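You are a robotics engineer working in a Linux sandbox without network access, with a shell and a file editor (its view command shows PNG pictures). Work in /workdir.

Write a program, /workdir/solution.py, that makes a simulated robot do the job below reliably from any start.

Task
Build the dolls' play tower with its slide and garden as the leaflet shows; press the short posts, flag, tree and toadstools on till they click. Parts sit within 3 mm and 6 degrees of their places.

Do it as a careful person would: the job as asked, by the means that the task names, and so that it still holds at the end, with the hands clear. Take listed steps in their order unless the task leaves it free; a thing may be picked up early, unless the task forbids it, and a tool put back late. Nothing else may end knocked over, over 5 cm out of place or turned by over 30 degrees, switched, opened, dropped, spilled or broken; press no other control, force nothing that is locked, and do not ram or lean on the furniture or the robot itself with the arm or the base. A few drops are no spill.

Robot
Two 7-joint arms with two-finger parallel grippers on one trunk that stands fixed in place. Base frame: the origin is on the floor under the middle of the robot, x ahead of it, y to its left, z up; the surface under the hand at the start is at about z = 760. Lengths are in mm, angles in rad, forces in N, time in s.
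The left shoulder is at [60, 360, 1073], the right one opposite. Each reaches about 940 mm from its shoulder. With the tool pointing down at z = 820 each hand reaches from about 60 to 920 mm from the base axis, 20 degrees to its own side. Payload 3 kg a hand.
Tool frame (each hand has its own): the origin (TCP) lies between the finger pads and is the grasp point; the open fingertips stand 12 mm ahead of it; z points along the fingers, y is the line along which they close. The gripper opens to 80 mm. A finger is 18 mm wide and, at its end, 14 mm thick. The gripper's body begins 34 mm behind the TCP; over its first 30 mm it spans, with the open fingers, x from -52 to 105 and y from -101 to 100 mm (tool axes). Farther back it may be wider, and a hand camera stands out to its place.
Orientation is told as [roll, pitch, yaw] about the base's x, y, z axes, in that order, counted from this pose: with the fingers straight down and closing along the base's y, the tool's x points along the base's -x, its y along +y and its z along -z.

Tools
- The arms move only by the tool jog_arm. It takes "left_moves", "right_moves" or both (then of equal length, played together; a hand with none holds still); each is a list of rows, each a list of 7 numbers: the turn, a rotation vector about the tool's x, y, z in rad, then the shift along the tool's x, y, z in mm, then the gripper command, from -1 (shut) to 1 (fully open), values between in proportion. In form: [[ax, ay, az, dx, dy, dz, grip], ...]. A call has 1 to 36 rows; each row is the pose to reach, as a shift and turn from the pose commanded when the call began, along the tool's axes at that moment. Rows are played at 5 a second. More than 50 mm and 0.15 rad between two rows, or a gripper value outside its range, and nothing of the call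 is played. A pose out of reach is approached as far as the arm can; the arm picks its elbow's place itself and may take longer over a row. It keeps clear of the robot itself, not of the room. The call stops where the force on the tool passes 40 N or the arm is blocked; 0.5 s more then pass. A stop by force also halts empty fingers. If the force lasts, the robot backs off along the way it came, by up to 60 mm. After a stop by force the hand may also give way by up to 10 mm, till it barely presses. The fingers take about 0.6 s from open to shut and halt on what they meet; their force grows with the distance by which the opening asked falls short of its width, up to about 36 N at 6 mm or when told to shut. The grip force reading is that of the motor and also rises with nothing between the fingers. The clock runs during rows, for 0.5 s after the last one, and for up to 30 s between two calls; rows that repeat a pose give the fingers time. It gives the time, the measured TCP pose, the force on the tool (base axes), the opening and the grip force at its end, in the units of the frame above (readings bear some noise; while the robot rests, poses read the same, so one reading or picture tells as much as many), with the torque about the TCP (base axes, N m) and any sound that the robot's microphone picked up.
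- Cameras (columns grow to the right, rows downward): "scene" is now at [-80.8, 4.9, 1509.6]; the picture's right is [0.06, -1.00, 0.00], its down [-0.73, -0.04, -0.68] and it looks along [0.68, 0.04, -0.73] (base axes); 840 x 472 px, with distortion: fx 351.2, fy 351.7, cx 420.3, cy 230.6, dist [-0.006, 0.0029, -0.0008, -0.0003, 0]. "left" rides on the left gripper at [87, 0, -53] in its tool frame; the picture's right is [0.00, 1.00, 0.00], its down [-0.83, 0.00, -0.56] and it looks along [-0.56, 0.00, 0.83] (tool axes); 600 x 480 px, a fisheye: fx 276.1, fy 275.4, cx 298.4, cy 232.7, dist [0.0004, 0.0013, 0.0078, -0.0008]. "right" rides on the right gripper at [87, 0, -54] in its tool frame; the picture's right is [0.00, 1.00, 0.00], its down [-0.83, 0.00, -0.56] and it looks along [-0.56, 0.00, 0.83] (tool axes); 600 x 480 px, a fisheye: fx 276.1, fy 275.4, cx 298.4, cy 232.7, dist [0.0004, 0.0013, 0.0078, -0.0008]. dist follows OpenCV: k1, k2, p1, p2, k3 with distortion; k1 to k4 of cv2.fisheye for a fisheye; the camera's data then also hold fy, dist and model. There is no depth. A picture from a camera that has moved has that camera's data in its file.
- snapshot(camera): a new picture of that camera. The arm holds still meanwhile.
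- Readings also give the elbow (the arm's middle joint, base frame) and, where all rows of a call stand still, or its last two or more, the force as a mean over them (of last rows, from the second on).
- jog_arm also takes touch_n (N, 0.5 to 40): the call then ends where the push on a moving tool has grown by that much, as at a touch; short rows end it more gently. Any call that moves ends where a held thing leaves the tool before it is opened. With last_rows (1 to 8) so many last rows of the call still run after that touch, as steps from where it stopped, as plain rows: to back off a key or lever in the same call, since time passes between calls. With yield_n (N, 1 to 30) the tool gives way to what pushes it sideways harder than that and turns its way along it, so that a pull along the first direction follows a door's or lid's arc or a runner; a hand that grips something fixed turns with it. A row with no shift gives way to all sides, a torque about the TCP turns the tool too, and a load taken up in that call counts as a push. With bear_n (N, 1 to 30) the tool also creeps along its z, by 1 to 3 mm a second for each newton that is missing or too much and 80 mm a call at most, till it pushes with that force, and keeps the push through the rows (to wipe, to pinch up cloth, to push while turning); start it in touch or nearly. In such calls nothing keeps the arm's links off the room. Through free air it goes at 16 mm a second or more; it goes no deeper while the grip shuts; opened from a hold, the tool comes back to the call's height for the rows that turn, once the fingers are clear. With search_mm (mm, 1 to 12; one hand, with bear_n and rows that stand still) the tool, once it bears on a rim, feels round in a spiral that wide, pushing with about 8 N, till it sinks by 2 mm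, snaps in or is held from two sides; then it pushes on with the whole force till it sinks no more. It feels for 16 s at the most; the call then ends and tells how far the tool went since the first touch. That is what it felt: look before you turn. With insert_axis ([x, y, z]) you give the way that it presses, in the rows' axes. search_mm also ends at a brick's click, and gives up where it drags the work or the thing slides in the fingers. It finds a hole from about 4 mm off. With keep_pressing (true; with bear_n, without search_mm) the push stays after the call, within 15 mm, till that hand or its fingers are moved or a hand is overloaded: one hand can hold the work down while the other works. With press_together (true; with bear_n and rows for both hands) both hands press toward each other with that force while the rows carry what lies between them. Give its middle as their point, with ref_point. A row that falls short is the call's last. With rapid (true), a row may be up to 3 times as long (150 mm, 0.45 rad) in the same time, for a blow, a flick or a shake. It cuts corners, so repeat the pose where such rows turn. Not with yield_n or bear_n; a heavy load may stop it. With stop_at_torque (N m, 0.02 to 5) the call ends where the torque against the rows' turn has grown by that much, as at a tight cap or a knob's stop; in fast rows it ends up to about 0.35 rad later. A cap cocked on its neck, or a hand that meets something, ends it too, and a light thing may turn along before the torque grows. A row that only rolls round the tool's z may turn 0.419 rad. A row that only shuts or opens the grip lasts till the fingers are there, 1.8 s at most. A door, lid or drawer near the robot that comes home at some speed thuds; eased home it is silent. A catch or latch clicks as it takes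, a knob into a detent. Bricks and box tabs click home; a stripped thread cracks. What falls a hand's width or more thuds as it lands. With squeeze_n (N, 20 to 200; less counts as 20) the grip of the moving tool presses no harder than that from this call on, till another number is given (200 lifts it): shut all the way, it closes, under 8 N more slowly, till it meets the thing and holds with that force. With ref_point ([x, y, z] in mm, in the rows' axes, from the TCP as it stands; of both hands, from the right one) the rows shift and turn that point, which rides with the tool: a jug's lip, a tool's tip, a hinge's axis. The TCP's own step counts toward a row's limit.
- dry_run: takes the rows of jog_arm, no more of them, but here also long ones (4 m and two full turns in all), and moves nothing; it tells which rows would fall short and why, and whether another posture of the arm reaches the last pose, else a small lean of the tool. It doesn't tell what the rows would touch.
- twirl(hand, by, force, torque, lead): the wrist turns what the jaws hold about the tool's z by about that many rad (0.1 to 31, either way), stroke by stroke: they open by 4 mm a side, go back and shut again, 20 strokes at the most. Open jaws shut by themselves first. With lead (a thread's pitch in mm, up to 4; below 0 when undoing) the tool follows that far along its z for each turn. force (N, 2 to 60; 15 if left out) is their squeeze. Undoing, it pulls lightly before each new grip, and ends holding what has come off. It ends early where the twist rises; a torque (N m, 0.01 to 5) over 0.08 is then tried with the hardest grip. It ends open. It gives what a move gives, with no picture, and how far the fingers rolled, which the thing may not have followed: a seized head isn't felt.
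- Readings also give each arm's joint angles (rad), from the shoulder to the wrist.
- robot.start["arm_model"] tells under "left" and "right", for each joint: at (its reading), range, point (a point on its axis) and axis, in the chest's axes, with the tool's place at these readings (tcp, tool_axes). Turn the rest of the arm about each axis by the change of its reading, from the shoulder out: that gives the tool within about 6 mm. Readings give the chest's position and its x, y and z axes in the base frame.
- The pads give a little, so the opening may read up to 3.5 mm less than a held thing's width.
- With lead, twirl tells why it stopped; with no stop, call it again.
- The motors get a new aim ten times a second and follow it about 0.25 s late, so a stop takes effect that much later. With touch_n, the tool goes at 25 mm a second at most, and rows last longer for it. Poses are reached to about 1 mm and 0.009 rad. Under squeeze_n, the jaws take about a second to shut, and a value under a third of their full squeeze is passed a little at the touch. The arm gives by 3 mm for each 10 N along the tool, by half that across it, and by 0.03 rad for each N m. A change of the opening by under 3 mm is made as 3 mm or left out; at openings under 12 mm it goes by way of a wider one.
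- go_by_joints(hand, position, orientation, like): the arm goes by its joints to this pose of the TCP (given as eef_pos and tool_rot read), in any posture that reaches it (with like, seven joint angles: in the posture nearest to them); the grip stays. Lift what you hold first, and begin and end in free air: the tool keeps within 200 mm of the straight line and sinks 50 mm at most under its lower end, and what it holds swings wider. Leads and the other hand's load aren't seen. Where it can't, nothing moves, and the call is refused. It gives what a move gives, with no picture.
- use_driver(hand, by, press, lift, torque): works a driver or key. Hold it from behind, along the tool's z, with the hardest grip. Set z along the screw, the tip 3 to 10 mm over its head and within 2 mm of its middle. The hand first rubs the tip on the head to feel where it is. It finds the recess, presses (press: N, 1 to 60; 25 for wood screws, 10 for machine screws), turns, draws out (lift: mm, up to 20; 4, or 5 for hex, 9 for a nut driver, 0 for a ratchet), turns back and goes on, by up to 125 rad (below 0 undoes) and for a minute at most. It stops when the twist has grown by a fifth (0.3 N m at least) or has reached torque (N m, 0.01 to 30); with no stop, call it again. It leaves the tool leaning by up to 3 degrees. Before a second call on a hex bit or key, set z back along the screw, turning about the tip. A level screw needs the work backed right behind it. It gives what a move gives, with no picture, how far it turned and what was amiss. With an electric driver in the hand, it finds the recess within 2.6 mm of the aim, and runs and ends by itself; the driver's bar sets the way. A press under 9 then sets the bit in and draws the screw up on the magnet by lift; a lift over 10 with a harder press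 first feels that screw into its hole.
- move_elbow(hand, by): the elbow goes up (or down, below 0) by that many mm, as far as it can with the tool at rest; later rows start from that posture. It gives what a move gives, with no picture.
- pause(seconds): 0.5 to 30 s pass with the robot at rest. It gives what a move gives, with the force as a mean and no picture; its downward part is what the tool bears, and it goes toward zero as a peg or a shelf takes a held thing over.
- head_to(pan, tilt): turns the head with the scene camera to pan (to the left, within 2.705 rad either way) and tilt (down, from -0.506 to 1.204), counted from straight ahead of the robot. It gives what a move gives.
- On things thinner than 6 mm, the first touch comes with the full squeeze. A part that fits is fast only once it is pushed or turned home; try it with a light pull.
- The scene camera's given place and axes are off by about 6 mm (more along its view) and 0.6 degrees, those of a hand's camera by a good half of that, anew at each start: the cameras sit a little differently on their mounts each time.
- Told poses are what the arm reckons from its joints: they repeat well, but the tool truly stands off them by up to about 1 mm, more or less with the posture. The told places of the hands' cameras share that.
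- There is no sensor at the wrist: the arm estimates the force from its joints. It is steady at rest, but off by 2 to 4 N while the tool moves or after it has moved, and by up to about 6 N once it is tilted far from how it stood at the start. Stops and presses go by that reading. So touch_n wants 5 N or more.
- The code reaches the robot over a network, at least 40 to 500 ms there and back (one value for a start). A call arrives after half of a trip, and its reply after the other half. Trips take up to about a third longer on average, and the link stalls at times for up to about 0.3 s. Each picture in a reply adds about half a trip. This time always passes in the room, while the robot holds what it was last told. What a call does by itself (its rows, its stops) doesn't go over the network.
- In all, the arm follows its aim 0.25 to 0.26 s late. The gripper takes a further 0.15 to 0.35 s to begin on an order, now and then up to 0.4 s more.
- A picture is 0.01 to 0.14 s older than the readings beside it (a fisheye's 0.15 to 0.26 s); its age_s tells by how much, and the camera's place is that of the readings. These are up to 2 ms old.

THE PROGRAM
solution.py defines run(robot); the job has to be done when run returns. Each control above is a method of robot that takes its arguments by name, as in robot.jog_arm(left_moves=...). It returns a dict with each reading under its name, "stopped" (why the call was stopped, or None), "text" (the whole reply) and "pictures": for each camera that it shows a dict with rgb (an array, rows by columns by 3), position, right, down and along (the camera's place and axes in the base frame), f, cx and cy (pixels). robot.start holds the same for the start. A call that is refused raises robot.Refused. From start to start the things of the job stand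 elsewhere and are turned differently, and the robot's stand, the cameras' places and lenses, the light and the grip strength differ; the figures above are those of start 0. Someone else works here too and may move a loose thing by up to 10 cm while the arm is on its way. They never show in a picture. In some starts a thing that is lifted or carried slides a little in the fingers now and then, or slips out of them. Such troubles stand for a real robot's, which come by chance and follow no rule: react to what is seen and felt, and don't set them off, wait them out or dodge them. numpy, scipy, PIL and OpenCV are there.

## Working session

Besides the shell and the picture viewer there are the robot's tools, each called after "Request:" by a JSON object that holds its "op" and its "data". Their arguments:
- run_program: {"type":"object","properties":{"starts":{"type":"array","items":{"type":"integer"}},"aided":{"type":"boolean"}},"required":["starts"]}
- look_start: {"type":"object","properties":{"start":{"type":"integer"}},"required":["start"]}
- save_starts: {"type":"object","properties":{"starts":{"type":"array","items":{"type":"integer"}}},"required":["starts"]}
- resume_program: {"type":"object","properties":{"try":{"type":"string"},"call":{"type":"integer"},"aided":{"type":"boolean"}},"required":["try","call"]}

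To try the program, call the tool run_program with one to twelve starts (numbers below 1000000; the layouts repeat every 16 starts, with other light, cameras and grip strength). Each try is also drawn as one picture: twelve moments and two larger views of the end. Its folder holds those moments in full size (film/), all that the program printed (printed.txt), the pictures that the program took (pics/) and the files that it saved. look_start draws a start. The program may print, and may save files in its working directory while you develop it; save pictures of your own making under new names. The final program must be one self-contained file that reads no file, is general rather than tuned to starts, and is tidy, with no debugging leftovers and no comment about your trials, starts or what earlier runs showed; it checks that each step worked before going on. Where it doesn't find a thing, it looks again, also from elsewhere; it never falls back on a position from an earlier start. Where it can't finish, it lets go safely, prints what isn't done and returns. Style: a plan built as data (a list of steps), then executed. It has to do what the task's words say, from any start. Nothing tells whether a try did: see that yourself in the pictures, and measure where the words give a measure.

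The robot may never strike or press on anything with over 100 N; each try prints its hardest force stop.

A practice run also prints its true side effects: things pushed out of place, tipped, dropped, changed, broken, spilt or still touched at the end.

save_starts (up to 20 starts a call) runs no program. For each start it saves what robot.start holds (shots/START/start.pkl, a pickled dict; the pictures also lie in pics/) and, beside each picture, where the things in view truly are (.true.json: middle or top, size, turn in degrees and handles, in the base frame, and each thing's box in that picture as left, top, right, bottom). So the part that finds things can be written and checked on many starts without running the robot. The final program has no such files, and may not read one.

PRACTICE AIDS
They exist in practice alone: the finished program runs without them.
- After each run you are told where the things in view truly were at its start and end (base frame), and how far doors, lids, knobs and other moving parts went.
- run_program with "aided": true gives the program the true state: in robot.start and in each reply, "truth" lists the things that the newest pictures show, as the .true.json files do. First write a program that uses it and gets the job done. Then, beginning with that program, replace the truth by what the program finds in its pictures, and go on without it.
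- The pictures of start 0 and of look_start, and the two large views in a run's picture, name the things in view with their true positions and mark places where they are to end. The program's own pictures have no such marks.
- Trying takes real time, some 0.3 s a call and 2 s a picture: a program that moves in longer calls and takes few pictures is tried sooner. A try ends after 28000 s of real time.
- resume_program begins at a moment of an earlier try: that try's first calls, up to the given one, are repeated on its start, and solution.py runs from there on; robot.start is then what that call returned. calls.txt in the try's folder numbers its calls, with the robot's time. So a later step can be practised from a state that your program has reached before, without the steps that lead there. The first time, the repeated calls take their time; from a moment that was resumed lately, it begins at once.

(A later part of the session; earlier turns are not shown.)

```bash
cd /workdir; cat src/e_table.py
```

```text
# ---------------------------------------------------------------------------
# What lies on the table, as far as the pictures have shown it
# ---------------------------------------------------------------------------

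# How far a thing may be expected from its pose: shifts along x, y, z and turns about them.
LYING = (6, 6, 1.0, 0.003, 0.003, 0.12)
SEATED = (1, 1, 4, 0.02, 0.02, 0.05)
ANYHOW = (6, 6, 6, 0.15, 0.15, 0.15)


@dataclass(eq=False)
class Thing:
    kind: Kind
    pose: np.ndarray
    doubt: float = 6.0        # how far off the pose may be
    step: Step = None         # the step that built it in
    clicked: bool = False
    lost: bool = False
    laid_out: bool = False    # whether a hand has laid it where it is
    searches: int = 0
    missed_from: list = field(default_factory=list)   # the camera's places from which it did not show as expected

    def miss(self, view):
        """Takes it for lost, unless a view from the same place has raised that alarm before. Tells whether it does."""
        eye = view.pose[:3, 3]
        self.lost = all(np.linalg.norm(eye - other) > 30 for other in self.missed_from)
        self.missed_from.append(eye)
        return self.lost

    @property
    def middle(self):
        return apply(self.pose, self.kind.solid.middle)

    def outside(self, points):
        """How far the points lie beside the thing's outline on the table; below 0 within it."""
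        return (np.abs(apply(inverse(self.pose), points)[..., :2]) - self.kind.solid.high[:2]).max(-1)

    def covers(self, points):
        return self.outside(points) < 0


def varied(kind, pose, values):
    """The pose, shifted and turned about the kind's middle along the axes in which it is given."""
    middle = apply(pose, kind.solid.middle)
    return shift(*middle) @ nudge(values) @ shift(*-middle) @ pose


def offset_between(kind, pose, other):
    """The distance and the angle between two poses of a kind, leaving out the turns that do not change it."""
    gap = float(np.linalg.norm(apply(pose, kind.solid.middle) - apply(other, kind.solid.middle)))
    if not kind.folds:
        return gap, lean(inverse(pose) @ other)
    return gap, min(angle_between(pose @ alike, other) for alike in kind.turns)


def aligned(kind, pose, like):
    """Of the poses in which the kind looks the same as at pose, the one that is turned most nearly as like is."""
    if kind.folds:
        return min((pose @ alike for alike in kind.turns), key=lambda option: angle_between(option, like))
    between = inverse(pose) @ like
    return pose @ turn(z=math.atan2(between[1, 0] - between[0, 1], between[0, 0] + between[1, 1]))


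def rivals(kind, scored, most):
    """The best of the (score, pose) guesses that are turned unlike each other."""
    scored, chosen = sorted(scored, key=lambda guess: -guess[0]), []
    for score, pose in scored:
        if len(chosen) == most or chosen and score < 0.6 * scored[0][0]:
            break
        if all(offset_between(kind, pose, rival)[1] > 0.45 for rival in chosen):
            chosen.append(pose)
    return chosen


class Table:
    def __init__(self):
        self.height = 760.0
        self.plate = None
        self.trays, self.parts = [], []
        self.clutter = np.zeros((0, 3), np.float32)
        self.bare_spots, self.holders = [], []

    @property
    def things(self):
        return self.parts + [self.plate] * (self.plate is not None)

    def missing(self, kind):
        return dict(KIT)[kind] - sum(part.kind is kind for part in self.parts)

    def level(self, pose):
        """The pose that lies flat on the table where the given one does."""
        return shift(*pose[:2, 3], self.height) @ turn(z=heading(pose))

    def floor(self, points):
        """The height of the table, tray or plate under the points."""
        heights = np.full(points.shape[:-1], self.height)
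        for tray in self.trays:
            heights[tray.covers(points)] = self.height + TRAY_FLOOR
        if self.plate:
            heights[self.plate.covers(points)] = self.height + PLATE_TOP
        return heights

    def settled(self, kind, pose):
        """The pose in which a kind comes to rest when it is let go at this one."""
        middle = apply(pose, kind.solid.middle)
        return shift(*middle[:2], self.floor(middle[None])[0]) @ kind.toppled(pose)

    def beyond_work(self, points):
        """How far the points lie beside or behind the trays and the plate, where other people's things stand."""
        bases = self.trays + [self.plate] * (self.plate is not None)
        if not bases:
            return np.full(points.shape[:-1], 200.0)
        gaps = np.min([base.outside(points) for base in bases], axis=0)
        front = min(apply(base.pose, base.kind.solid.corners)[:, 0].min() for base in bases)
        return np.minimum(gaps, points[..., 0] - front)

    def map_clutter(self, views):
        """Keeps the points near the work that stand on the table and through which no view shows a bare surface."""
        grid = level_grid(8.0)[:, :, None] + np.outer(self.height + np.arange(16, 270, 8.0), UP)
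        beyond = self.beyond_work(grid[:, :, 0])
        nearby = (beyond > 8) & (beyond < 140)
        points = grid[nearby]
        hidden, bare = np.zeros(points.shape[:2]), np.zeros(points.shape[:2], bool)
        for view in views:
            pixels = view.pixels(apply(inverse(view.pose), points))
            shown = sample(view.open_part, pixels) > 0.9
            clear = sample(cv2.blur(view.bare, (7, 7)), pixels) > 0.85
            bare |= shown & clear
            hidden += shown & ~clear
        filled = np.zeros(grid.shape[:3], bool)
        filled[nearby] = ~bare & (hidden >= 3)
        lumps = ndimage.label(ndimage.binary_dilation(filled), np.ones((3, 3, 3)))[0]
        self.clutter = grid[filled & np.isin(lumps, lumps[:, :, :3])].astype(np.float32)

    def map_bare_spots(self, views):
        """Keeps places in front of the work where the table is bare all round."""
        grid = level_grid(8.0) + UP * self.height
        votes, voters = 0, 0.5
        for view in views:
            pixels = view.pixels(apply(inverse(view.pose), grid))
            shown = sample(view.open_part, pixels) > 0.9
            votes, voters = votes + shown * sample(view.likely("white"), pixels), voters + shown
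        bare = ndimage.binary_erosion(votes / voters > 0.6, np.ones((17, 17)), border_value=1)
        spots = grid[::7, ::7][bare[::7, ::7]]
        self.bare_spots = spots[(self.beyond_work(spots) < 0) & (np.abs(spots[:, 1]) < 330)]

    def obstacles(self, without=(), ahead=()):
        """Points all over the things that the hand and its load must keep clear of, once the steps ahead are done."""
        clouds = [apply(thing.pose, thing.kind.solid.surface) for thing in self.parts if thing not in without]
        clouds += [apply(self.seat(step), step.kind.solid.surface) for step in ahead]
        if self.plate:
            clouds.append(apply(self.plate.pose, PLATE.solid.surface[PLATE.solid.surface[:, 2] > PLATE_TOP + 1]))
        clouds += [apply(tray.pose, TRAY_RIM.surface) for tray in self.trays]
        clouds += [apply(pose, kind.holder.surface) for kind, pose in self.holders]
        return np.vstack(clouds + [[0, 0, 0]]).astype(np.float32)

    def blockers(self, view, kind, pose, without=None):
        """The hand and the things that may hide a part of the kind at this pose, in the camera's frame."""
        to_camera = inverse(view.pose)
        target = apply(to_camera @ pose, kind.solid.middle)
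        found = [(view.hand, to_camera @ view.tool)] + [(kind.screen, to_camera @ pose)] * (kind.screen is not None)
        for thing in self.parts:
            middle, radius = apply(to_camera, thing.middle), thing.kind.solid.radius
            along = np.clip(middle @ unit(target), 0, np.linalg.norm(target))
            if thing is not without and np.linalg.norm(middle - along * unit(target)) < radius + kind.solid.radius:
                found.append((thing.kind.solid, to_camera @ thing.pose))
        return found

    def sights(self, views, kind, pose, without=None):
        """What there is to fit of a kind at about this pose; the posts that are fast in the plate count as a part of it."""
        looks = [(shape, colour, without) for shape, colour in kind.looks]
        if kind is PLATE:
            looks.append((PLATE_HOLES, "dark", None))
            looks += [(part.step.shape, part.kind.colour, part) for part in self.parts if part.step and part.kind is SHORT_POST]
        return [(view, shape, colour, self.blockers(view, kind, pose, itself)) for view in views for shape, colour, itself in looks]

    def fitted(self, views, kind, pose, sigmas=LYING, reaches=(6, 3, 2), without=None):
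        """The pose near the given one that the views show, and how well they do."""
        sights = self.sights(views, kind, pose, without)
        to_cameras = [inverse(sight[0].pose) for sight in sights]

        def poses_at(values):
            moved = varied(kind, pose, values)
            return [to_camera @ moved for to_camera in to_cameras]

        result = fit(sights, poses_at, sigmas, reaches)
        return varied(kind, pose, result.values), result

    def overlaps(self, kind, pose, without=None, leeway=0.03):
        """Whether a kind at this pose would be in the same place as a known thing."""
        points = apply(pose, kind.solid.surface[::5])
        middle = apply(pose, kind.solid.middle)
        for thing in self.trays if kind is TRAY else self.parts:
            apart = np.linalg.norm(thing.middle - middle)
            if thing is without or thing.lost or apart > thing.kind.solid.radius + kind.solid.radius:
                continue
            within = (thing.kind.solid.gap(apply(inverse(thing.pose), points)) < -1).mean()
            if apart < 10 or within > (0.03 if thing.kind.colour == kind.colour else leeway):
                return True
        return False

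    def search(self, views, kind, allowed=None, rest=None, without=None):
        """Yields the poses at which the views show the kind at rest, best guess first; allowed picks the places to try."""
        if kind in (TRAY, PLATE):
            found, reaches = flat_guesses(views, kind, self.height), (16, 10, 5, 3, 2)
        else:
            found, reaches = guesses(views, kind, shift(z=kind.raised) if rest is None else rest, self.floor, allowed), (8, 5, 3, 2)
        found.sort(key=lambda guess: -guess[0])
        for _ in range(10):
            if not found or found[0][0] < 0.15:
                return
            place = apply(found[0][1], kind.solid.middle)
            here = [np.linalg.norm(apply(pose, kind.solid.middle) - place) < 0.6 * kind.solid.radius for _, pose in found]
            fits = [self.fitted(views, kind, pose, reaches=reaches, without=without)
                    for pose in rivals(kind, list(compress(found, here)), 4)]
            found = [guess for guess, near in zip(found, here) if not near]
            pose, result = max(fits, key=lambda pair: pair[1].score)
            shows = result.faint and result.filled > 0.62 if kind in (TRAY, PLATE) else result.good and result.filled > 0.7
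            if shows and result.matched > 25 and not self.overlaps(kind, pose, without):
                yield pose, result

    def find_plate(self, views):
        self.plate = next((Thing(PLATE, pose) for pose, _ in self.search(views, PLATE)), None)
        return self.plate is not None

    def find_trays(self, views):
        self.trays = []
        for pose, _ in islice(self.search(views, TRAY), TRAY_COUNT):
            self.trays.append(Thing(TRAY, pose))
        return len(self.trays) == TRAY_COUNT

    def free_depths(self, view, thing):
        """How far off a lost thing would show in each direction of a view: up to other parts, but not before like ones."""
        depths = np.full(view.coarse_rays.shape[:2], 2000, np.float32)
        for part in self.parts:
            if not part.lost:
                reached = view.depths(part.kind.solid, part.pose)
                depths = np.minimum(depths, np.where(np.isfinite(reached) & (part.kind.colour == thing.kind.colour), 0, reached))
        return view.enlarged(cv2.erode(depths, np.ones((2, 2))))

    def clues(self, views, thing, place):
        """Lists the spots round a place where the views show the colour of a lost part, the likeliest first."""
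        radius = thing.kind.looks[0][0].radius
        step = float(np.clip(radius / 8, 4, 8))
        cells = level_grid(step)
        allowed = around(place, 240)(cells) & (self.beyond_work(cells) < 110)
        grid = cells[:, :, None] + np.outer(self.height + np.arange(4, 240, step), UP)
        points, votes, voters = grid[allowed], 0, 0
        for view in views:
            local = apply(inverse(view.pose), points)
            pixels = view.pixels(local)
            shown = sample(view.open_part, pixels) * (np.linalg.norm(local, axis=-1) < sample(self.free_depths(view, thing), pixels))
            votes, voters = votes + shown * sample(cv2.dilate(view.likely(thing.kind.colour), None), pixels), voters + shown
        filled = np.zeros(grid.shape[:3], np.float32)
        filled[allowed] = (votes > 1.5) * (votes > 0.7 * voters) * votes * (points[..., 2] > self.floor(points) + 1)
        density = ndimage.gaussian_filter(filled, radius / 3 / step) - ndimage.gaussian_filter(filled, radius / step)
        density /= 1 + np.linalg.norm((grid - thing.middle)[..., :2], axis=-1) / 300
        spots, evidence, weights = [], grid[filled > 0], filled[filled > 0]
        while len(spots) < 3 and density.max() > 0.01:
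            spot = grid[np.unravel_index(density.argmax(), density.shape)]
            density[np.linalg.norm(grid - spot, axis=-1) < radius + 15] = 0
            for _ in range(3):
                spot = np.average(evidence, axis=0, weights=weights * (np.linalg.norm(evidence - spot, axis=1) < 1.2 * radius) + 1e-9)
            if all(np.linalg.norm(spot - other) > 15 for other in spots):
                spots.append(spot)
        return spots

    def locate(self, views, thing, spot):
        """Seeks a lost part at a spot, however it may be turned. Tells whether it was found."""
        kind, found, masked = thing.kind, [], [copy(view) for view in views]
        for view in masked:
            view.open_part = view.open_part * (self.free_depths(view, thing) > np.linalg.norm(spot - view.pose[:3, 3]))
        for pose in rivals(kind, guesses_at(masked, kind, spot), 10):
            for reaches in ((12, 8, 5), (5, 3, 2)):
                pose, result = self.fitted(views, kind, pose, ANYHOW, reaches, thing)
            found.append((result.score, pose, result))
            rest, middle = kind.toppled(pose), apply(pose, kind.solid.middle)
            floor, base = self.floor(middle[None])[0], middle[2] - apply(rest, kind.solid.middle)[2]
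            pose, result = self.fitted(views, kind, shift(*middle[:2], floor if base < floor + 4 else base) @ rest, without=thing)
            found.append((result.score * (1.3 if lean(pose) < 0.05 else 1.2), pose, result))
        trace("locate", kind.name, spot.round(), *[f"| {s:.0f} {p[:3, 3].round()} {lean(p) / DEG:.0f} {r.share:.2f} {r.filled:.2f}" for s, p, r in sorted(found, key=lambda o: -o[0])[:3]])
        _, pose, result = max(found, key=lambda option: option[0])
        return result.good and self.accept(thing, pose, result)

    def supported(self, thing, pose):
        """Whether the thing at this pose would rest on something."""
        points = apply(pose, thing.kind.solid.surface)
        return (points[:, 2].min() > self.height - 4 and ((points[:, 2] - self.floor(points)).min() < 10
                or cKDTree(self.obstacles([thing])).query(points)[0].min() < 6))

    def accept(self, thing, pose, result):
        """Takes the pose for a lost thing if enough of it shows and it could lie so. Tells whether that is the case."""
        crowded = thing is not self.plate and self.overlaps(thing.kind, pose, thing, 0.2 if result.sure else 0.03)
        if result.matched < 60 or crowded or not self.supported(thing, pose):
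            return False
        self.update(thing, pose, 3.0)
        return True

    def update(self, thing, pose, doubt):
        thing.doubt, thing.lost, thing.searches = doubt, False, 0
        if thing.kind.two_faced and pose[2, 2] < 0:
            pose = pose @ shift(z=thing.kind.solid.high[2]) @ turn(x=math.pi)
        if thing is self.plate:
            self.move_plate(pose)
        else:
            thing.pose = aligned(thing.kind, pose, thing.pose)

    def follow(self, view, thing):
        """Brings a thing's pose up to date from a view. Tells whether it is not where it was."""
        kind, sight = thing.kind, view.pose[:3, 3] - thing.middle
        doubt = 2 + sight @ sight / (60 * max(sight[2], 1))
        if doubt > 14:
            return False
        pose, result = self.fitted([view], kind, thing.pose, reaches=(10, 5, 3, 2), without=thing)
        if result.sought < (250 if thing is self.plate else 50):
            return False
        if not result.sure and result.filled < 0.75:
            rest = shift(*-thing.pose[:2, 3], -self.floor(thing.middle[None])[0]) @ thing.pose
            for other, better in islice(self.search([view], kind, around(thing.middle, 130), rest, thing), 1):
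                if better.sure and better.share > result.share + 0.15 and thing.miss(view):
                    trace("elsewhere", kind.name, (other - thing.pose)[:3, 3], round(result.share, 2), round(result.filled, 2), round(better.share, 2))
                    if result.filled < 0.45 and not kind.pale:
                        self.update(thing, other, doubt)
                        thing.lost = True
                    return True
        if not result.good:
            trace("unsure", kind.name, round(result.share, 2), round(result.filled, 2), round(result.sought), round(doubt))
            return result.filled < 0.45 and result.sought > 80 and doubt < 10 and thing.miss(view)
        gap, angle = offset_between(kind, thing.pose, pose)
        moved = gap > doubt + thing.doubt or (angle > 0.2 and result.sure)
        if moved:
            trace("moved", kind.name, (pose - thing.pose)[:3, 3], round(angle, 2), round(result.share, 2), round(doubt))
        if moved or doubt < 1.2 * thing.doubt:
            self.update(thing, pose, doubt)
        return moved

    def review(self, view, things):
        """Follows those of the things that are loose, and raises Changed if one of them has been moved."""
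        moved = [thing.kind.name for thing in things if not (thing.step or thing.lost) and self.follow(view, thing)]
        if moved:
            raise Changed(f"not where it was: {', '.join(moved)}")

    def seat(self, step):
        return self.plate.pose @ step.seat

    def sits(self, part, step):
        """Whether the part is in the step's seat. One that has clicked there is taken to be home."""
        seat = self.seat(step)
        x, y, z = part.middle - apply(seat, part.kind.solid.middle)
        gap, angle = offset_between(part.kind, part.pose, seat)
        near = gap < 12 if part.clicked else math.hypot(x, y) < 3.5 and -6 < z < 2.5 and angle < 0.1
        return part.kind is step.kind and not part.lost and near

    def blocks(self, part, step):
        """Whether a part lies where the step's part has to come down."""
        points = apply(inverse(self.seat(step)) @ part.pose, part.kind.solid.surface)
        return any(step.kind.solid.gap(points - UP * height).min() < 2 for height in (0, step.travel, 2 * step.travel))

    def depth(self, part):
        """How deep the part stands in one of its seats."""
        offsets = [(step, (part.pose - self.seat(step))[:3, 3]) for step in PLAN if step.kind is part.kind]
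        return max([step.travel - z for step, (x, y, z) in offsets if math.hypot(x, y) < 6 and z > -6] + [0.0])

    def free_spots(self, part):
        """Lists (cost, place) on the bare table where the part could be put, best first."""
        others = np.array([other.middle[:2] for other in self.parts if other is not part])
        found = [((max(170 - np.linalg.norm(others - spot[:2], axis=1).min(), 0) / 30) ** 2
                  + (np.linalg.norm(spot - self.plate.middle) / 300) ** 2, spot) for spot in self.bare_spots]
        return sorted(found, key=lambda pair: pair[0])

    def stands(self, part):
        """Lists (cost, pose, depth) where the part could be set aside upright, on the table or in a holder."""
        kind = part.kind
        if kind.stands:
            yaws = np.arange(0, 2 * math.pi / kind.folds, math.pi / 2) if kind.folds else [0]
            return [(cost, shift(*spot) @ turn(z=yaw), 0.0) for cost, spot in self.free_spots(part) for yaw in yaws][:20]
        return [(4.0, pose, HOLDER_DEPTH) for held, pose in self.holders
                if held is kind and all(other is part or distance(other.pose, pose) > 20 for other in self.parts)]

    def measure_tray(self, views, tray):
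        """Brings a tray's pose up to date, with its holders."""
        pose, result = self.fitted(views, TRAY, self.level(tray.pose), reaches=(16, 8, 5, 3))
        trace("tray", result.values.round(2), round(result.share, 2), round(result.matched))
        if result.share > 0.3:
            moved = self.level(pose) @ inverse(tray.pose)
            self.holders = [(kind, moved @ at if tray.covers(at[:3, 3]) else at) for kind, at in self.holders]
            tray.pose = self.level(pose)

    def move_plate(self, pose):
        """Takes a new pose of the plate, with what is built on it."""
        pose = self.level(pose)
        for part in self.parts:
            if part.step:
                part.pose = pose @ inverse(self.plate.pose) @ part.pose
        self.plate.pose = pose


def around(place, radius):
    return lambda points: np.linalg.norm(points[..., :2] - place[:2], axis=-1) < radius
```

```bash
cd /workdir; cat src/f_planner.py; cat src/g_survey.py
```

```text
# ---------------------------------------------------------------------------
# Choosing grips and ways
# ---------------------------------------------------------------------------

# The least gap that each of the hand's boxes keeps from other things.
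BOX_GAPS = np.array([1.5, 2, 2, 3, 4, 4, 5, 5, 6, 8], np.float32)
# By how much those gaps may be cut where there is no other way.
SQUEEZE = 1.3
FOREARM_RADIUS = 70.0
GREATEST_LEAN = 74 * DEG
TILTS = [0] + [sign * tilt for tilt in [*range(8, 57, 8), *range(60, 73, 4), 80, 90, *range(100, 175, 8)] for sign in (1, -1)] + [180]
# How far back along its fingers the hand stops to look before it takes a part and after it has let go.
STAND_OFF = shift(z=-45)
# How far a part rises plumb once it is free of what held it.
LIFT = 14.0
# By how much a part may lean more or less than planned when it is let go.
TOPPLE_MARGIN = 7 * DEG


def box_gaps(boxes, points):
    """The distance from each box, mirrored in y, to the nearest of the points."""
    points = points[(points[:, 2] < 45) & (np.abs(points[:, :2]) < 145).all(1)]
    x, y, z = points[:, 0], np.abs(points[:, 1]), points[:, 2]
    squares = sum(np.maximum(np.maximum(boxes[:, 0, k, None] - along, along - boxes[:, 1, k, None]), 0) ** 2
                  for k, along in enumerate((x, y, z)))
    return np.sqrt(squares.min(1, initial=900))


def in_frame(pose, points):
    return (points - pose[:3, 3].astype(np.float32)) @ pose[:3, :3].astype(np.float32)


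@cache
def swept_boxes(opening, closing=0.0):
    """The hand's boxes with all the room that they pass through on the way in, and as each finger closes by so much."""
    boxes = hand_boxes(opening).copy()
    boxes[:, 0, 2] = -400
    boxes[:3, 0, 1] -= closing
    return boxes


@cache
def hand_corners(opening):
    corners = np.array([box(*corners.T) for corners in hand_boxes(opening)])
    return np.concatenate([corners, corners * [1, -1, 1]], axis=1)


@dataclass(eq=False)
class Grip:
    pinch: Pinch
    frame: np.ndarray         # at the pinch, with y from pad to pad, in the part's frame
    tool: np.ndarray          # in the part's frame
    opening: float
    cost: float


@cache
def grips(kind):
    """The ways in which the hand fits round a kind of part, simplest first."""
    found = []
    for pinch in kind.pinches:
        for yaw in pinch.yaws:
            for tilt in [tilt for tilt in TILTS if pinch.tilts[0] <= abs(tilt) <= pinch.tilts[1]]:
                for rank, back in enumerate(pinch.backs):
                    frame = shift(*pinch.point) @ turn(z=yaw * DEG)
                    tool = frame @ turn(y=tilt * DEG) @ FINGERS_DOWN @ shift(-pinch.corner * np.sign(tilt), 0, -back)
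                    cost = pinch.cost + 0.6 * rank + min((tilt / 25) ** 2, 2 + abs(tilt) / 20)
                    grip = Grip(pinch, frame, tool, max(pinch.width + 11, 15.0), cost)
                    points = in_frame(tool, kind.solid.surface.astype(np.float32))
                    if (box_gaps(swept_boxes(grip.opening), points).min() > 1
                            and box_gaps(hand_boxes(pinch.width + 1)[1:], points).min() > 0.5):
                        found.append(grip)
    return sorted(found, key=lambda grip: grip.cost)


def presses(kind):
    """The ways in which the fingertips can stand just over a kind of part to press on it."""
    height, opening = kind.head
    pinch = Pinch((0, 0, height), opening)
    frames = [shift(z=height + 5) @ turn(z=yaw) for yaw in (0, math.pi)]
    return [Grip(pinch, frame, frame @ turn(y=tilt * DEG) @ FINGERS_DOWN @ shift(z=-12), opening, (tilt / 8) ** 2)
            for frame in frames for tilt in TILTS[:7]]


@dataclass
class Reach:
    """One hand's way to hold a part where it lies, or where it is to lie."""
    arm: Arm
    grip: Grip
    part: np.ndarray
    tool: np.ndarray
    cost: float


@dataclass
class Move:
    """A part's way from where it lies to its seat, or to where it is set aside."""
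    part: Thing
    take: Reach
    put: Reach
    cost: float
    travel: float             # how deep the part goes into what takes it
    step: Step = None


class Planner:
    """Judges poses and ways of the hands among the things on the table, leaving out those that are handled."""

    def __init__(self, table, *handled, ahead=()):
        self.table = table
        self.points = table.obstacles(handled, ahead)
        self.crops, self.known = {}, {}

    def near(self, pose):
        """The obstacles and the clutter that a hand at about this pose could touch."""
        cell = tuple((pose[:3, 3] / 20).round())
        if cell not in self.crops:
            middle = np.array(cell) * 20
            self.crops[cell] = [points[(np.linalg.norm(points[:, :2] - middle[:2], axis=1) < 300) & (points[:, 2] > middle[2] - 90)]
                                for points in (self.points, self.table.clutter)]
        return self.crops[cell]

    def room(self, arm, pose, opening, swept=False):
        """By how much the hand and forearm stay clear of the kit and the surface, and of the clutter."""
        boxes = swept_boxes(opening, 4.0) if swept else hand_boxes(opening)
        corners = apply(pose, hand_corners(opening))
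        above = (corners[..., 2] - self.table.floor(corners)).min(1) - BOX_GAPS
        if above.min() < -SQUEEZE:
            return float(above.min()), 0.0
        forearm = arm.forearm(pose).astype(np.float32)
        rooms = []
        for points in self.near(pose):
            high = points[points[:, 2] > forearm[:, 2].min() - FOREARM_RADIUS - 25]
            to_forearm = np.linalg.norm(high[:, None] - forearm, axis=2).min(initial=forearm[:, 2].min() - self.table.height - 30)
            rooms.append(min((box_gaps(boxes, in_frame(pose, points)) - BOX_GAPS).min(), to_forearm - FOREARM_RADIUS))
        return float(min(rooms[0], above[2:].min(), above[:2].min() if above[:2].min() < 0 else math.inf)), float(rooms[1])

    def overhang(self, pose, opening):
        """How far the hand stands out low over the part of the table where other things are."""
        corners = apply(pose, hand_corners(opening)).reshape(-1, 3)
        lowness = np.clip((self.table.height + 270 - corners[:, 2]) / 120, 0, 1)
        return float(max((self.table.beyond_work(corners) * lowness).max(), 0))

    def strain(self, arm, pose, opening, lift, bound):
        """How awkward a pose is from which the hand rises straight by lift; infinite if that is over bound."""
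        raised = shift(z=lift) @ pose
        if not all(map(arm.reaches, (pose, raised, pose @ STAND_OFF))):
            return math.inf
        spin = arm.spin(pose)
        cost = ((max(abs(arm.stretch(raised) - 490) - 160, 0) / 40) ** 2 + 0.05 * abs(spin)
                + 3 * max(1 - min(spin - SPIN_RANGE[0], SPIN_RANGE[1] - spin) / 0.4, 0) ** 2
                + (max(self.overhang(pose, opening) - 20, 0) / 45) ** 2 + (max(-pose[2, 0] - 0.55, 0) / 0.07) ** 2
                + (max(ARM_GAP + 70 - arm.gap_to_other(pose), 0) / 35) ** 2
                + sum(3.0 for bad in arm.failures if distance(pose, bad) < 15 and angle_between(pose, bad) < 0.2))
        for at in (pose, raised):
            if cost >= bound:
                return math.inf
            room, to_clutter = self.room(arm, at, opening, swept=True)
            if room < -SQUEEZE:
                return math.inf
            cost += 0.5 * (max(7 - room, 0) / 4) ** 2 + 12 * max(-room, 0) + (max(12 - to_clutter, 0) / 4) ** 2
        return cost if cost < bound else math.inf

    def reach(self, arm, grip, kind, pose, lift, bound=math.inf, taking=False):
        """The least awkward way to hold a part at a pose with this grip, or None."""
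        key = arm, grip, pose.tobytes(), lift
        best, tried = self.known.get(key, (None, 0.0))
        if not best and tried < bound:
            tried, cant = bound, grip.pinch.cant * DEG * taking
            if not kind.folds and lean(pose) > 0.1:
                pose = pose @ turn(z=math.atan2(pose[2, 1], pose[2, 0]))
            for askew in (0, cant, -cant) if cant else (0,):
                for alike in [alike for alike in kind.turns if (pose @ alike @ grip.tool)[2, 2] < -math.cos(GREATEST_LEAN)]:
                    tool, extra = pose @ alike @ grip.tool @ turn(x=askew), 3.0 * (askew != 0)
                    cost = extra + self.strain(arm, tool, grip.opening, lift, (best.cost if best else bound) - extra)
                    if cost < math.inf:
                        best = Reach(arm, grip, pose @ alike, tool, cost)
            self.known[key] = best, tried
        return best if best and best.cost < bound else None

    def transfer(self, arms, part, target, travel, bound):
        """The best move under a bound of cost that brings a part to a pose in one grip, or None."""
        best, lift = None, self.table.depth(part) + LIFT
        for grip in grips(part.kind):
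            for arm in arms:
                take = self.reach(arm, grip, part.kind, part.pose, lift, bound - grip.cost, taking=True)
                put = take and self.reach(arm, grip, part.kind, target, travel + LIFT, bound - grip.cost - take.cost)
                if put:
                    best = Move(part, take, put, grip.cost + take.cost + put.cost, travel)
                    bound = best.cost
        return best

    def lay_outs(self, arms, part):
        """Yields moves that lay a part on the bare table, first those after which it rests most nearly upright."""
        kind, options = part.kind, {}
        for grip in grips(kind):
            for arm in arms:
                take = self.reach(arm, grip, kind, part.pose, self.table.depth(part) + LIFT, taking=True)
                for tilt in np.arange(-32, 66, 4) * DEG if take else []:
                    attitude = turn(y=-tilt) @ FINGERS_DOWN @ inverse(grip.tool)
                    options.setdefault(tuple(attitude[2, :3].round(2)), []).append((take, attitude))
        ranked = []
        for alike in options.values():
            leans = [lean(kind.toppled(turn(y=off) @ alike[0][1])) for off in (-TOPPLE_MARGIN, TOPPLE_MARGIN)]
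            fall = abs(lean(alike[0][1]) - max(leans))
            ranked += [(take.cost + take.grip.cost + 12 * max(leans) + 6 * fall, take, attitude) for take, attitude in alike]
        for merit, take, attitude in sorted(ranked, key=lambda option: option[0]):
            arm, grip, moves = take.arm, take.grip, []
            for cost, spot in self.table.free_spots(part)[:4]:
                for yaw in np.arange(8) * math.pi / 4:
                    pose = shift(*spot) @ turn(z=yaw) @ kind.grounded(attitude)
                    strain = self.strain(arm, pose @ grip.tool, grip.opening, LIFT, 12)
                    if strain < math.inf:
                        moves.append(Move(part, take, Reach(arm, grip, pose, pose @ grip.tool, strain), merit + cost + strain, 0.0))
            yield from sorted(moves, key=lambda move: move.cost)[:4]

    def grab(self, arms, part):
        """A way to get any portion of a part between the pads, so that it is drawn into line as they shut, or None."""
        points = apply(part.pose, part.kind.solid.surface).astype(np.float32)
        low, high, centre = points.min(0), points.max(0), points.mean(0)
        step, options = max(part.kind.solid.radius / 5, 7), []
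        levels = {max(low[2] + 2, high[2] - depth) for depth in (36, 20, 8)}
        for yaw, tilt, level in product(np.arange(0, 360, 15) * DEG, np.array([-26, 0, 18, 32, 44]) * DEG, levels):
            attitude = turn(z=yaw) @ turn(y=-tilt) @ FINGERS_DOWN
            height = level - apply(attitude, hand_corners(0)[0])[:, 2].min()
            for x, y in product(*(np.arange(low[k] - 28, high[k] + 29, step) for k in (0, 1))):
                tool = shift(x, y, height) @ attitude
                local = in_frame(tool, points)
                across = local[(np.abs(local[:, 0]) < 9) & (np.abs(local[:, 2] - 2.5) < 9.5)]
                for opening in (30.0, 55.0, FULL_OPENING):
                    between = across[np.abs(across[:, 1]) < opening / 2]
                    if (len(between) > 15 and (np.ptp(between[:, :2], axis=0) > (10, 3)).all()
                            and box_gaps(swept_boxes(opening), local).min() > 2.5):
                        middle = between.mean(0)
                        cost = (np.ptp(between[:, 1]) / 8 + abs(middle[0]) / 2 + abs(middle[1]) / 6 + max(middle[2] - 4, 0) / 2
                                + np.linalg.norm(apply(tool, middle) - centre) / 15)
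                        options.append((cost, tool, opening))
                        break
        best, bound = None, 40.0
        for (cost, tool, opening), arm in product(sorted(options, key=lambda option: option[0]), arms):
            strain = self.strain(arm, tool, opening, LIFT, bound - cost) if cost < bound else math.inf
            if strain < math.inf and all(self.room(arm, tool, shut)[0] > 0 for shut in range(0, int(opening), 20)):
                held = inverse(part.pose) @ tool
                best, bound = Reach(arm, Grip(None, held, held, opening, cost), part.pose, tool, strain), cost + strain
        return best

    @cached_property
    def tree(self):
        return cKDTree(np.vstack([self.points, self.table.clutter]))

    def least_room(self, arm, poses, opening, load):
        """The least room along the poses for the hand and for its load, given as points in the tool's frame."""
        least = math.inf
        for pose in poses:
            least = min(least, *self.room(arm, pose, opening))
            if load is not None:
                points = apply(pose, load)
                least = min(least, self.tree.query(points, distance_upper_bound=30)[0].min() - 2,
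                            (points[:, 2] - self.table.floor(points)).min())
        return least

    def way_up(self, arm, pose, height, opening, load=None):
        """Waypoints from a pose up to a height, plumb or back along the fingers."""
        rise = max(height - pose[2, 3], 0)
        ways = []
        for direction in (UP, -pose[:3, 2])[::1 if load is not None else -1]:
            poses = [shift(*direction * part / direction[2]) @ pose for part in np.linspace(0, rise, int(rise / 12) + 2)]
            way = [within for within in poses if arm.reaches(within)][-1:] + [arm.drawn_in(poses[-1])] * (not arm.reaches(poses[-1]))
            room = self.least_room(arm, arm.through([pose] + way, 12)[1:], opening, load) - 50 * (not arm.reaches(way[-1]))
            ways.append((room, way))
            if room > 3:
                break
        return max(ways, key=lambda pair: pair[0])[1]

    def way_out(self, arm, pose, rise, opening, load=None):
        """Waypoints from a pose up by rise or more, to where there is room all round."""
        for height in pose[2, 3] + rise + np.arange(0, 76, 15):
            way = self.way_up(arm, pose, height, opening, load)
            if self.least_room(arm, way[-1:], opening, load) > 10:
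                break
        return way

    def route(self, arm, goal, opening, load=None):
        """Waypoints up from where the hand is, across and down to the goal."""
        lowest = max(arm.pose[2, 3], goal[2, 3])
        for height in np.arange(lowest, max(lowest + 1, self.table.height + 480), 20):
            up, down = (self.way_up(arm, end, height, opening, load) for end in (arm.pose, goal))
            corners = [up[-1], arm.drawn_in(up[-1]), arm.drawn_in(down[-1]), down[-1]]
            across = arm.through(corners, 25)
            overhangs = [self.overhang(pose, opening) for pose in across]
            if (max(overhangs) < max(overhangs[0], overhangs[-1], 25) + 10 and all(map(arm.reaches, across[1:]))
                    and all(self.least_room(arm, [pose], opening, load) > 16 for pose in across)):
                return up + corners[1:3] + down[::-1] + [goal]
        raise Trouble("there is no free way for the hand")


# ---------------------------------------------------------------------------
# Moving about and looking
# ---------------------------------------------------------------------------

# Views round a place: the spin and tilt of the hand (degrees) and the camera's distance.
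CALIBRATION_VIEWS = [(0, 0, 260), (75, 25, 215), (0, -18, 290), (-85, 5, 250), (-170, 32, 200), (-170, 0, 250)]
SEARCH_VIEWS = [(75, 0, 210), (0, 5, 210), (-85, 0, 210), (-170, 10, 210)]
# Where the hands look out from, ahead and to their own side: at first, and if that was not enough.
LOOKOUTS, MORE_LOOKOUTS = [(540, 330), (620, 110)], [(760, 330), (420, 200)]
# Where a hand looks at a tray from: ahead of its middle, to the hand's own side and above the table.
TRAY_VIEWS = [(-100, -30, 220), (-30, 110, 290), (120, 90, 290), (90, -40, 220)]
# With more parts missing than this, the survey is made afresh.
FEW_PARTS = 3
# The pictures tell the table's height no better than this; within it, the told height holds.
HEIGHT_DOUBT = 3.5
# How far the tool may truly stand from its told pose.
POSTURE_SLACK = (0.6, 0.6, 0.6, 0.0015, 0.0015, 0.0015)


class Surveyor:
    """Moves the hands freely and keeps the table's state up to date."""

    def __init__(self, robot):
        self.arms = [Arm(robot, "left"), Arm(robot, "right")]
        self.table = Table()
        self.hold = None

    def upright(self, arm, x, y, height):
        """The pose with the fingers down at a height above the table, as nearly as the arm reaches."""
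        return arm.drawn_in(arm.posed(np.array([x, y, self.table.height + height]), -UP, 0.0))

    def travel(self, arm, goal):
        """Takes a hand, with what it holds, to a pose in free air."""
        hold = self.hold
        arm.raise_elbow()
        if hold and hold.arm is arm:
            arm.move(Planner(self.table, hold.part).route(arm, goal, hold.width, hold.load), 30)
        else:
            arm.move(Planner(self.table).route(arm, goal, arm.opening), 38)
        arm.raise_elbow()

    def look(self, arm):
        view = arm.look()
        if self.hold:
            self.hold.part.pose = self.hold.pose
        return view

    def glance(self, arm, pose):
        """A view from a pose, or from as near to it as the hand gets."""
        planner = Planner(self.table)
        for _ in range(12):
            if min(planner.room(arm, pose, FULL_OPENING)) > 20 + 40 * bool(self.hold):
                break
            pose = arm.drawn_in(shift(z=20) @ pose)
        with suppress(Trouble):
            self.travel(arm, pose)
        return self.look(arm)

    def look_round(self, arm, place, outlooks):
        self.call_up(arm)
        return [self.glance(arm, arm.outlook(place, away, spin * DEG, tilt * DEG)) for spin, tilt, away in outlooks]

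    def park(self, arm):
        rest = self.upright(arm, PARKED_HAND[0], arm.side * PARKED_HAND[1], 340)
        if distance(arm.pose, rest) > 20:
            self.travel(arm, rest)

    def call_up(self, arm):
        """Gets the other hand out of the way."""
        for other in self.arms:
            if other is not arm:
                self.park(other)

    def nearest_arm(self, place):
        return self.hold.arm if self.hold else min(self.arms, key=lambda arm: np.linalg.norm(arm.shoulder - place))

    def look_out(self, lookouts):
        views = []
        for x, y in lookouts:
            for arm in sorted(self.arms, key=lambda arm: -abs(arm.pose[1, 3])):
                if abs(y) < 250:
                    self.call_up(arm)
                views.append(self.glance(arm, self.upright(arm, x, arm.side * y, 330)))
        return views

    def find_base(self, find, views):
        """Lets a function find the plate or the trays in the views, adding more views if it does not."""
        if not find(views):
            views += self.look_out(MORE_LOOKOUTS)
            find(views)

    def calibrate(self, arm, views):
        """Finds how the camera really sits on the hand, from the finger pads and the plate in these views."""
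        table = self.table
        for leeway, reaches in ((3.0, (20, 12, 6, 3)), (0.02, (4, 3, 2))):
            plate, mount = table.level(table.plate.pose), arm.mount
            sights = table.sights(views, PLATE, plate)
            pads = [(view, pad, "dark", []) for view in views for pad in OPEN_PADS]

            def poses_at(values):
                camera, moved = arm.camera @ mount @ nudge(values[:6]), varied(PLATE, plate, values[6:12])
                slack = dict(zip(views, values[12:].reshape(-1, 6)))
                seen = {view: inverse(view.tool @ nudge(slack[view]) @ camera) @ moved for view in views}
                return [seen[sight[0]] for sight in sights] + [inverse(camera)] * len(pads)

            sigmas = (3, 3, 4, 0.007, 0.007, 0.007) + (8, 8, leeway, 0.001, 0.001, 0.05) + POSTURE_SLACK * len(views)
            result = fit(sights + pads, poses_at, sigmas, reaches)
            if result.share < 0.65:
                raise Trouble("the views of the plate do not agree")
            arm.mount = mount @ nudge(result.values[:6])
            table.plate.pose = varied(PLATE, plate, result.values[6:12])
            if abs(result.values[8]) > HEIGHT_DOUBT:
                table.height = table.plate.pose[2, 3]
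        trace(arm.name, arm.mount[:3, 3], rotation_vector(arm.mount) / DEG, round(result.share, 2), table.plate.pose[:3, 3])

    def view_tray(self, tray):
        (x, y, _), arm = tray.middle, self.nearest_arm(tray.middle)
        self.call_up(arm)
        views = [self.glance(arm, self.upright(arm, x + ahead, y + arm.side * outward, height))
                 for ahead, outward, height in TRAY_VIEWS]
        self.table.measure_tray(views, tray)
        return views

    def take_stock(self, tray_views):
        """Adds the parts of the kit that show best on the trays, clear of the rims."""
        table = self.table
        for kind, _ in KIT:
            found = [(result.score, pose) for tray, views in tray_views.items()
                     for pose, result in table.search(views, kind, tray.covers) if tray.outside(pose[:3, 3]) < -10]
            for _, pose in sorted(found, key=lambda option: -option[0]):
                if table.missing(kind) and not table.overlaps(kind, pose):
                    table.parts.append(Thing(kind, pose))

    def survey(self):
        """Finds the plate, the trays, the parts and what stands round them."""
        table, views = self.table, self.look_out(LOOKOUTS)
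        self.find_base(table.find_plate, views)
        if not table.plate:
            raise Trouble("the plate is not to be seen")
        for arm in self.arms:
            views += self.look_round(arm, table.plate.middle, CALIBRATION_VIEWS)
            self.calibrate(arm, views[-len(CALIBRATION_VIEWS):])
        self.find_base(table.find_trays, views)
        tray_views = {tray: self.view_tray(tray) for tray in sorted(table.trays, key=lambda tray: tray.middle[1])}
        self.take_stock(tray_views)
        views = sum(tray_views.values(), views)
        table.map_clutter(views)
        table.map_bare_spots(views)
        table.holders = [(part.kind, part.pose) for part in table.parts if part.kind.holder]

    def prepare(self):
        """Surveys the table, afresh if the views do not agree or much is missing. The rest counts as lost."""
        for attempts_left in (2, 1, 0):
            self.table = table = Table()
            try:
                self.survey()
                if sum(table.missing(kind) for kind, _ in KIT) <= FEW_PARTS:
                    break
            except Trouble as trouble:
                if not attempts_left:
                    raise
                print(f"survey: {trouble}")
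        for kind, _ in KIT:
            table.parts += [Thing(kind, shift(*table.plate.middle[:2], 0), lost=True) for _ in range(table.missing(kind))]

    def search_at(self, place):
        views = self.look_round(self.nearest_arm(place), place, SEARCH_VIEWS)
        for view in views:
            view.single_out_white()
        for tray in self.table.trays:
            if tray.outside(place) < 40:
                self.table.measure_tray(views, tray)
        return views

    def seek(self, thing, place, tried):
        """Looks for a lost thing round a place, and more closely where there is a sign of it. Gives the views if it is found."""
        table = self.table
        views = self.search_at(place)
        pose, result = table.fitted(views, thing.kind, thing.pose, without=thing)
        if result.sure and table.accept(thing, pose, result):
            trace("still there", thing.kind.name)
            return views
        if thing is table.plate:
            return any(table.accept(thing, *found) for found in table.search(views, PLATE)) and views
        if not thing.kind.pale:
            for pose, result in table.search(views, thing.kind, around(place, 200), without=thing):
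                if result.sure and result.share > 0.75 and table.accept(thing, pose, result):
                    trace("upright", thing.kind.name, pose[:3, 3], round(result.share, 2))
                    return views
        for spot in table.clues(views, thing, place):
            if all(np.linalg.norm(spot - other) > 15 for other in tried):
                tried.append(spot)
                close = views if np.linalg.norm((spot - place)[:2]) < 45 else self.search_at(spot)
                if table.locate(close, thing, spot):
                    return close
        return None

    def find(self, thing):
        """Looks for a lost thing round its last place, then over the rest of the work, and last for a faint sign where it was."""
        table, tried = self.table, []
        sides = [table.plate.middle + offset for offset in ([-220, 170, 0], [-220, -170, 0], [130, 0, 0])]
        places = [base.middle for base in table.trays + [table.plate]] + sides
        thing.searches += 1
        for x, y, _ in [thing.middle] + sorted(places, key=lambda place: np.linalg.norm(place - thing.middle)):
            views = self.seek(thing, np.array([x, y, table.height + 20]), tried)
            if views:
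                with suppress(Changed):
                    table.review(views[1], self.others(thing))
                return
        views = self.search_at(np.array([*thing.middle[:2], table.height + 20]))
        pose, result = table.fitted(views, thing.kind, thing.pose, without=thing)
        trace("faint", thing.kind.name, round(result.share, 2), round(result.filled, 2), round(result.matched))
        if result.faint:
            table.accept(thing, pose, result)

    def others(self, *without):
        """The things on the table, but for these and what is held."""
        return [thing for thing in self.table.things if thing not in without and not (self.hold and thing is self.hold.part)]
```

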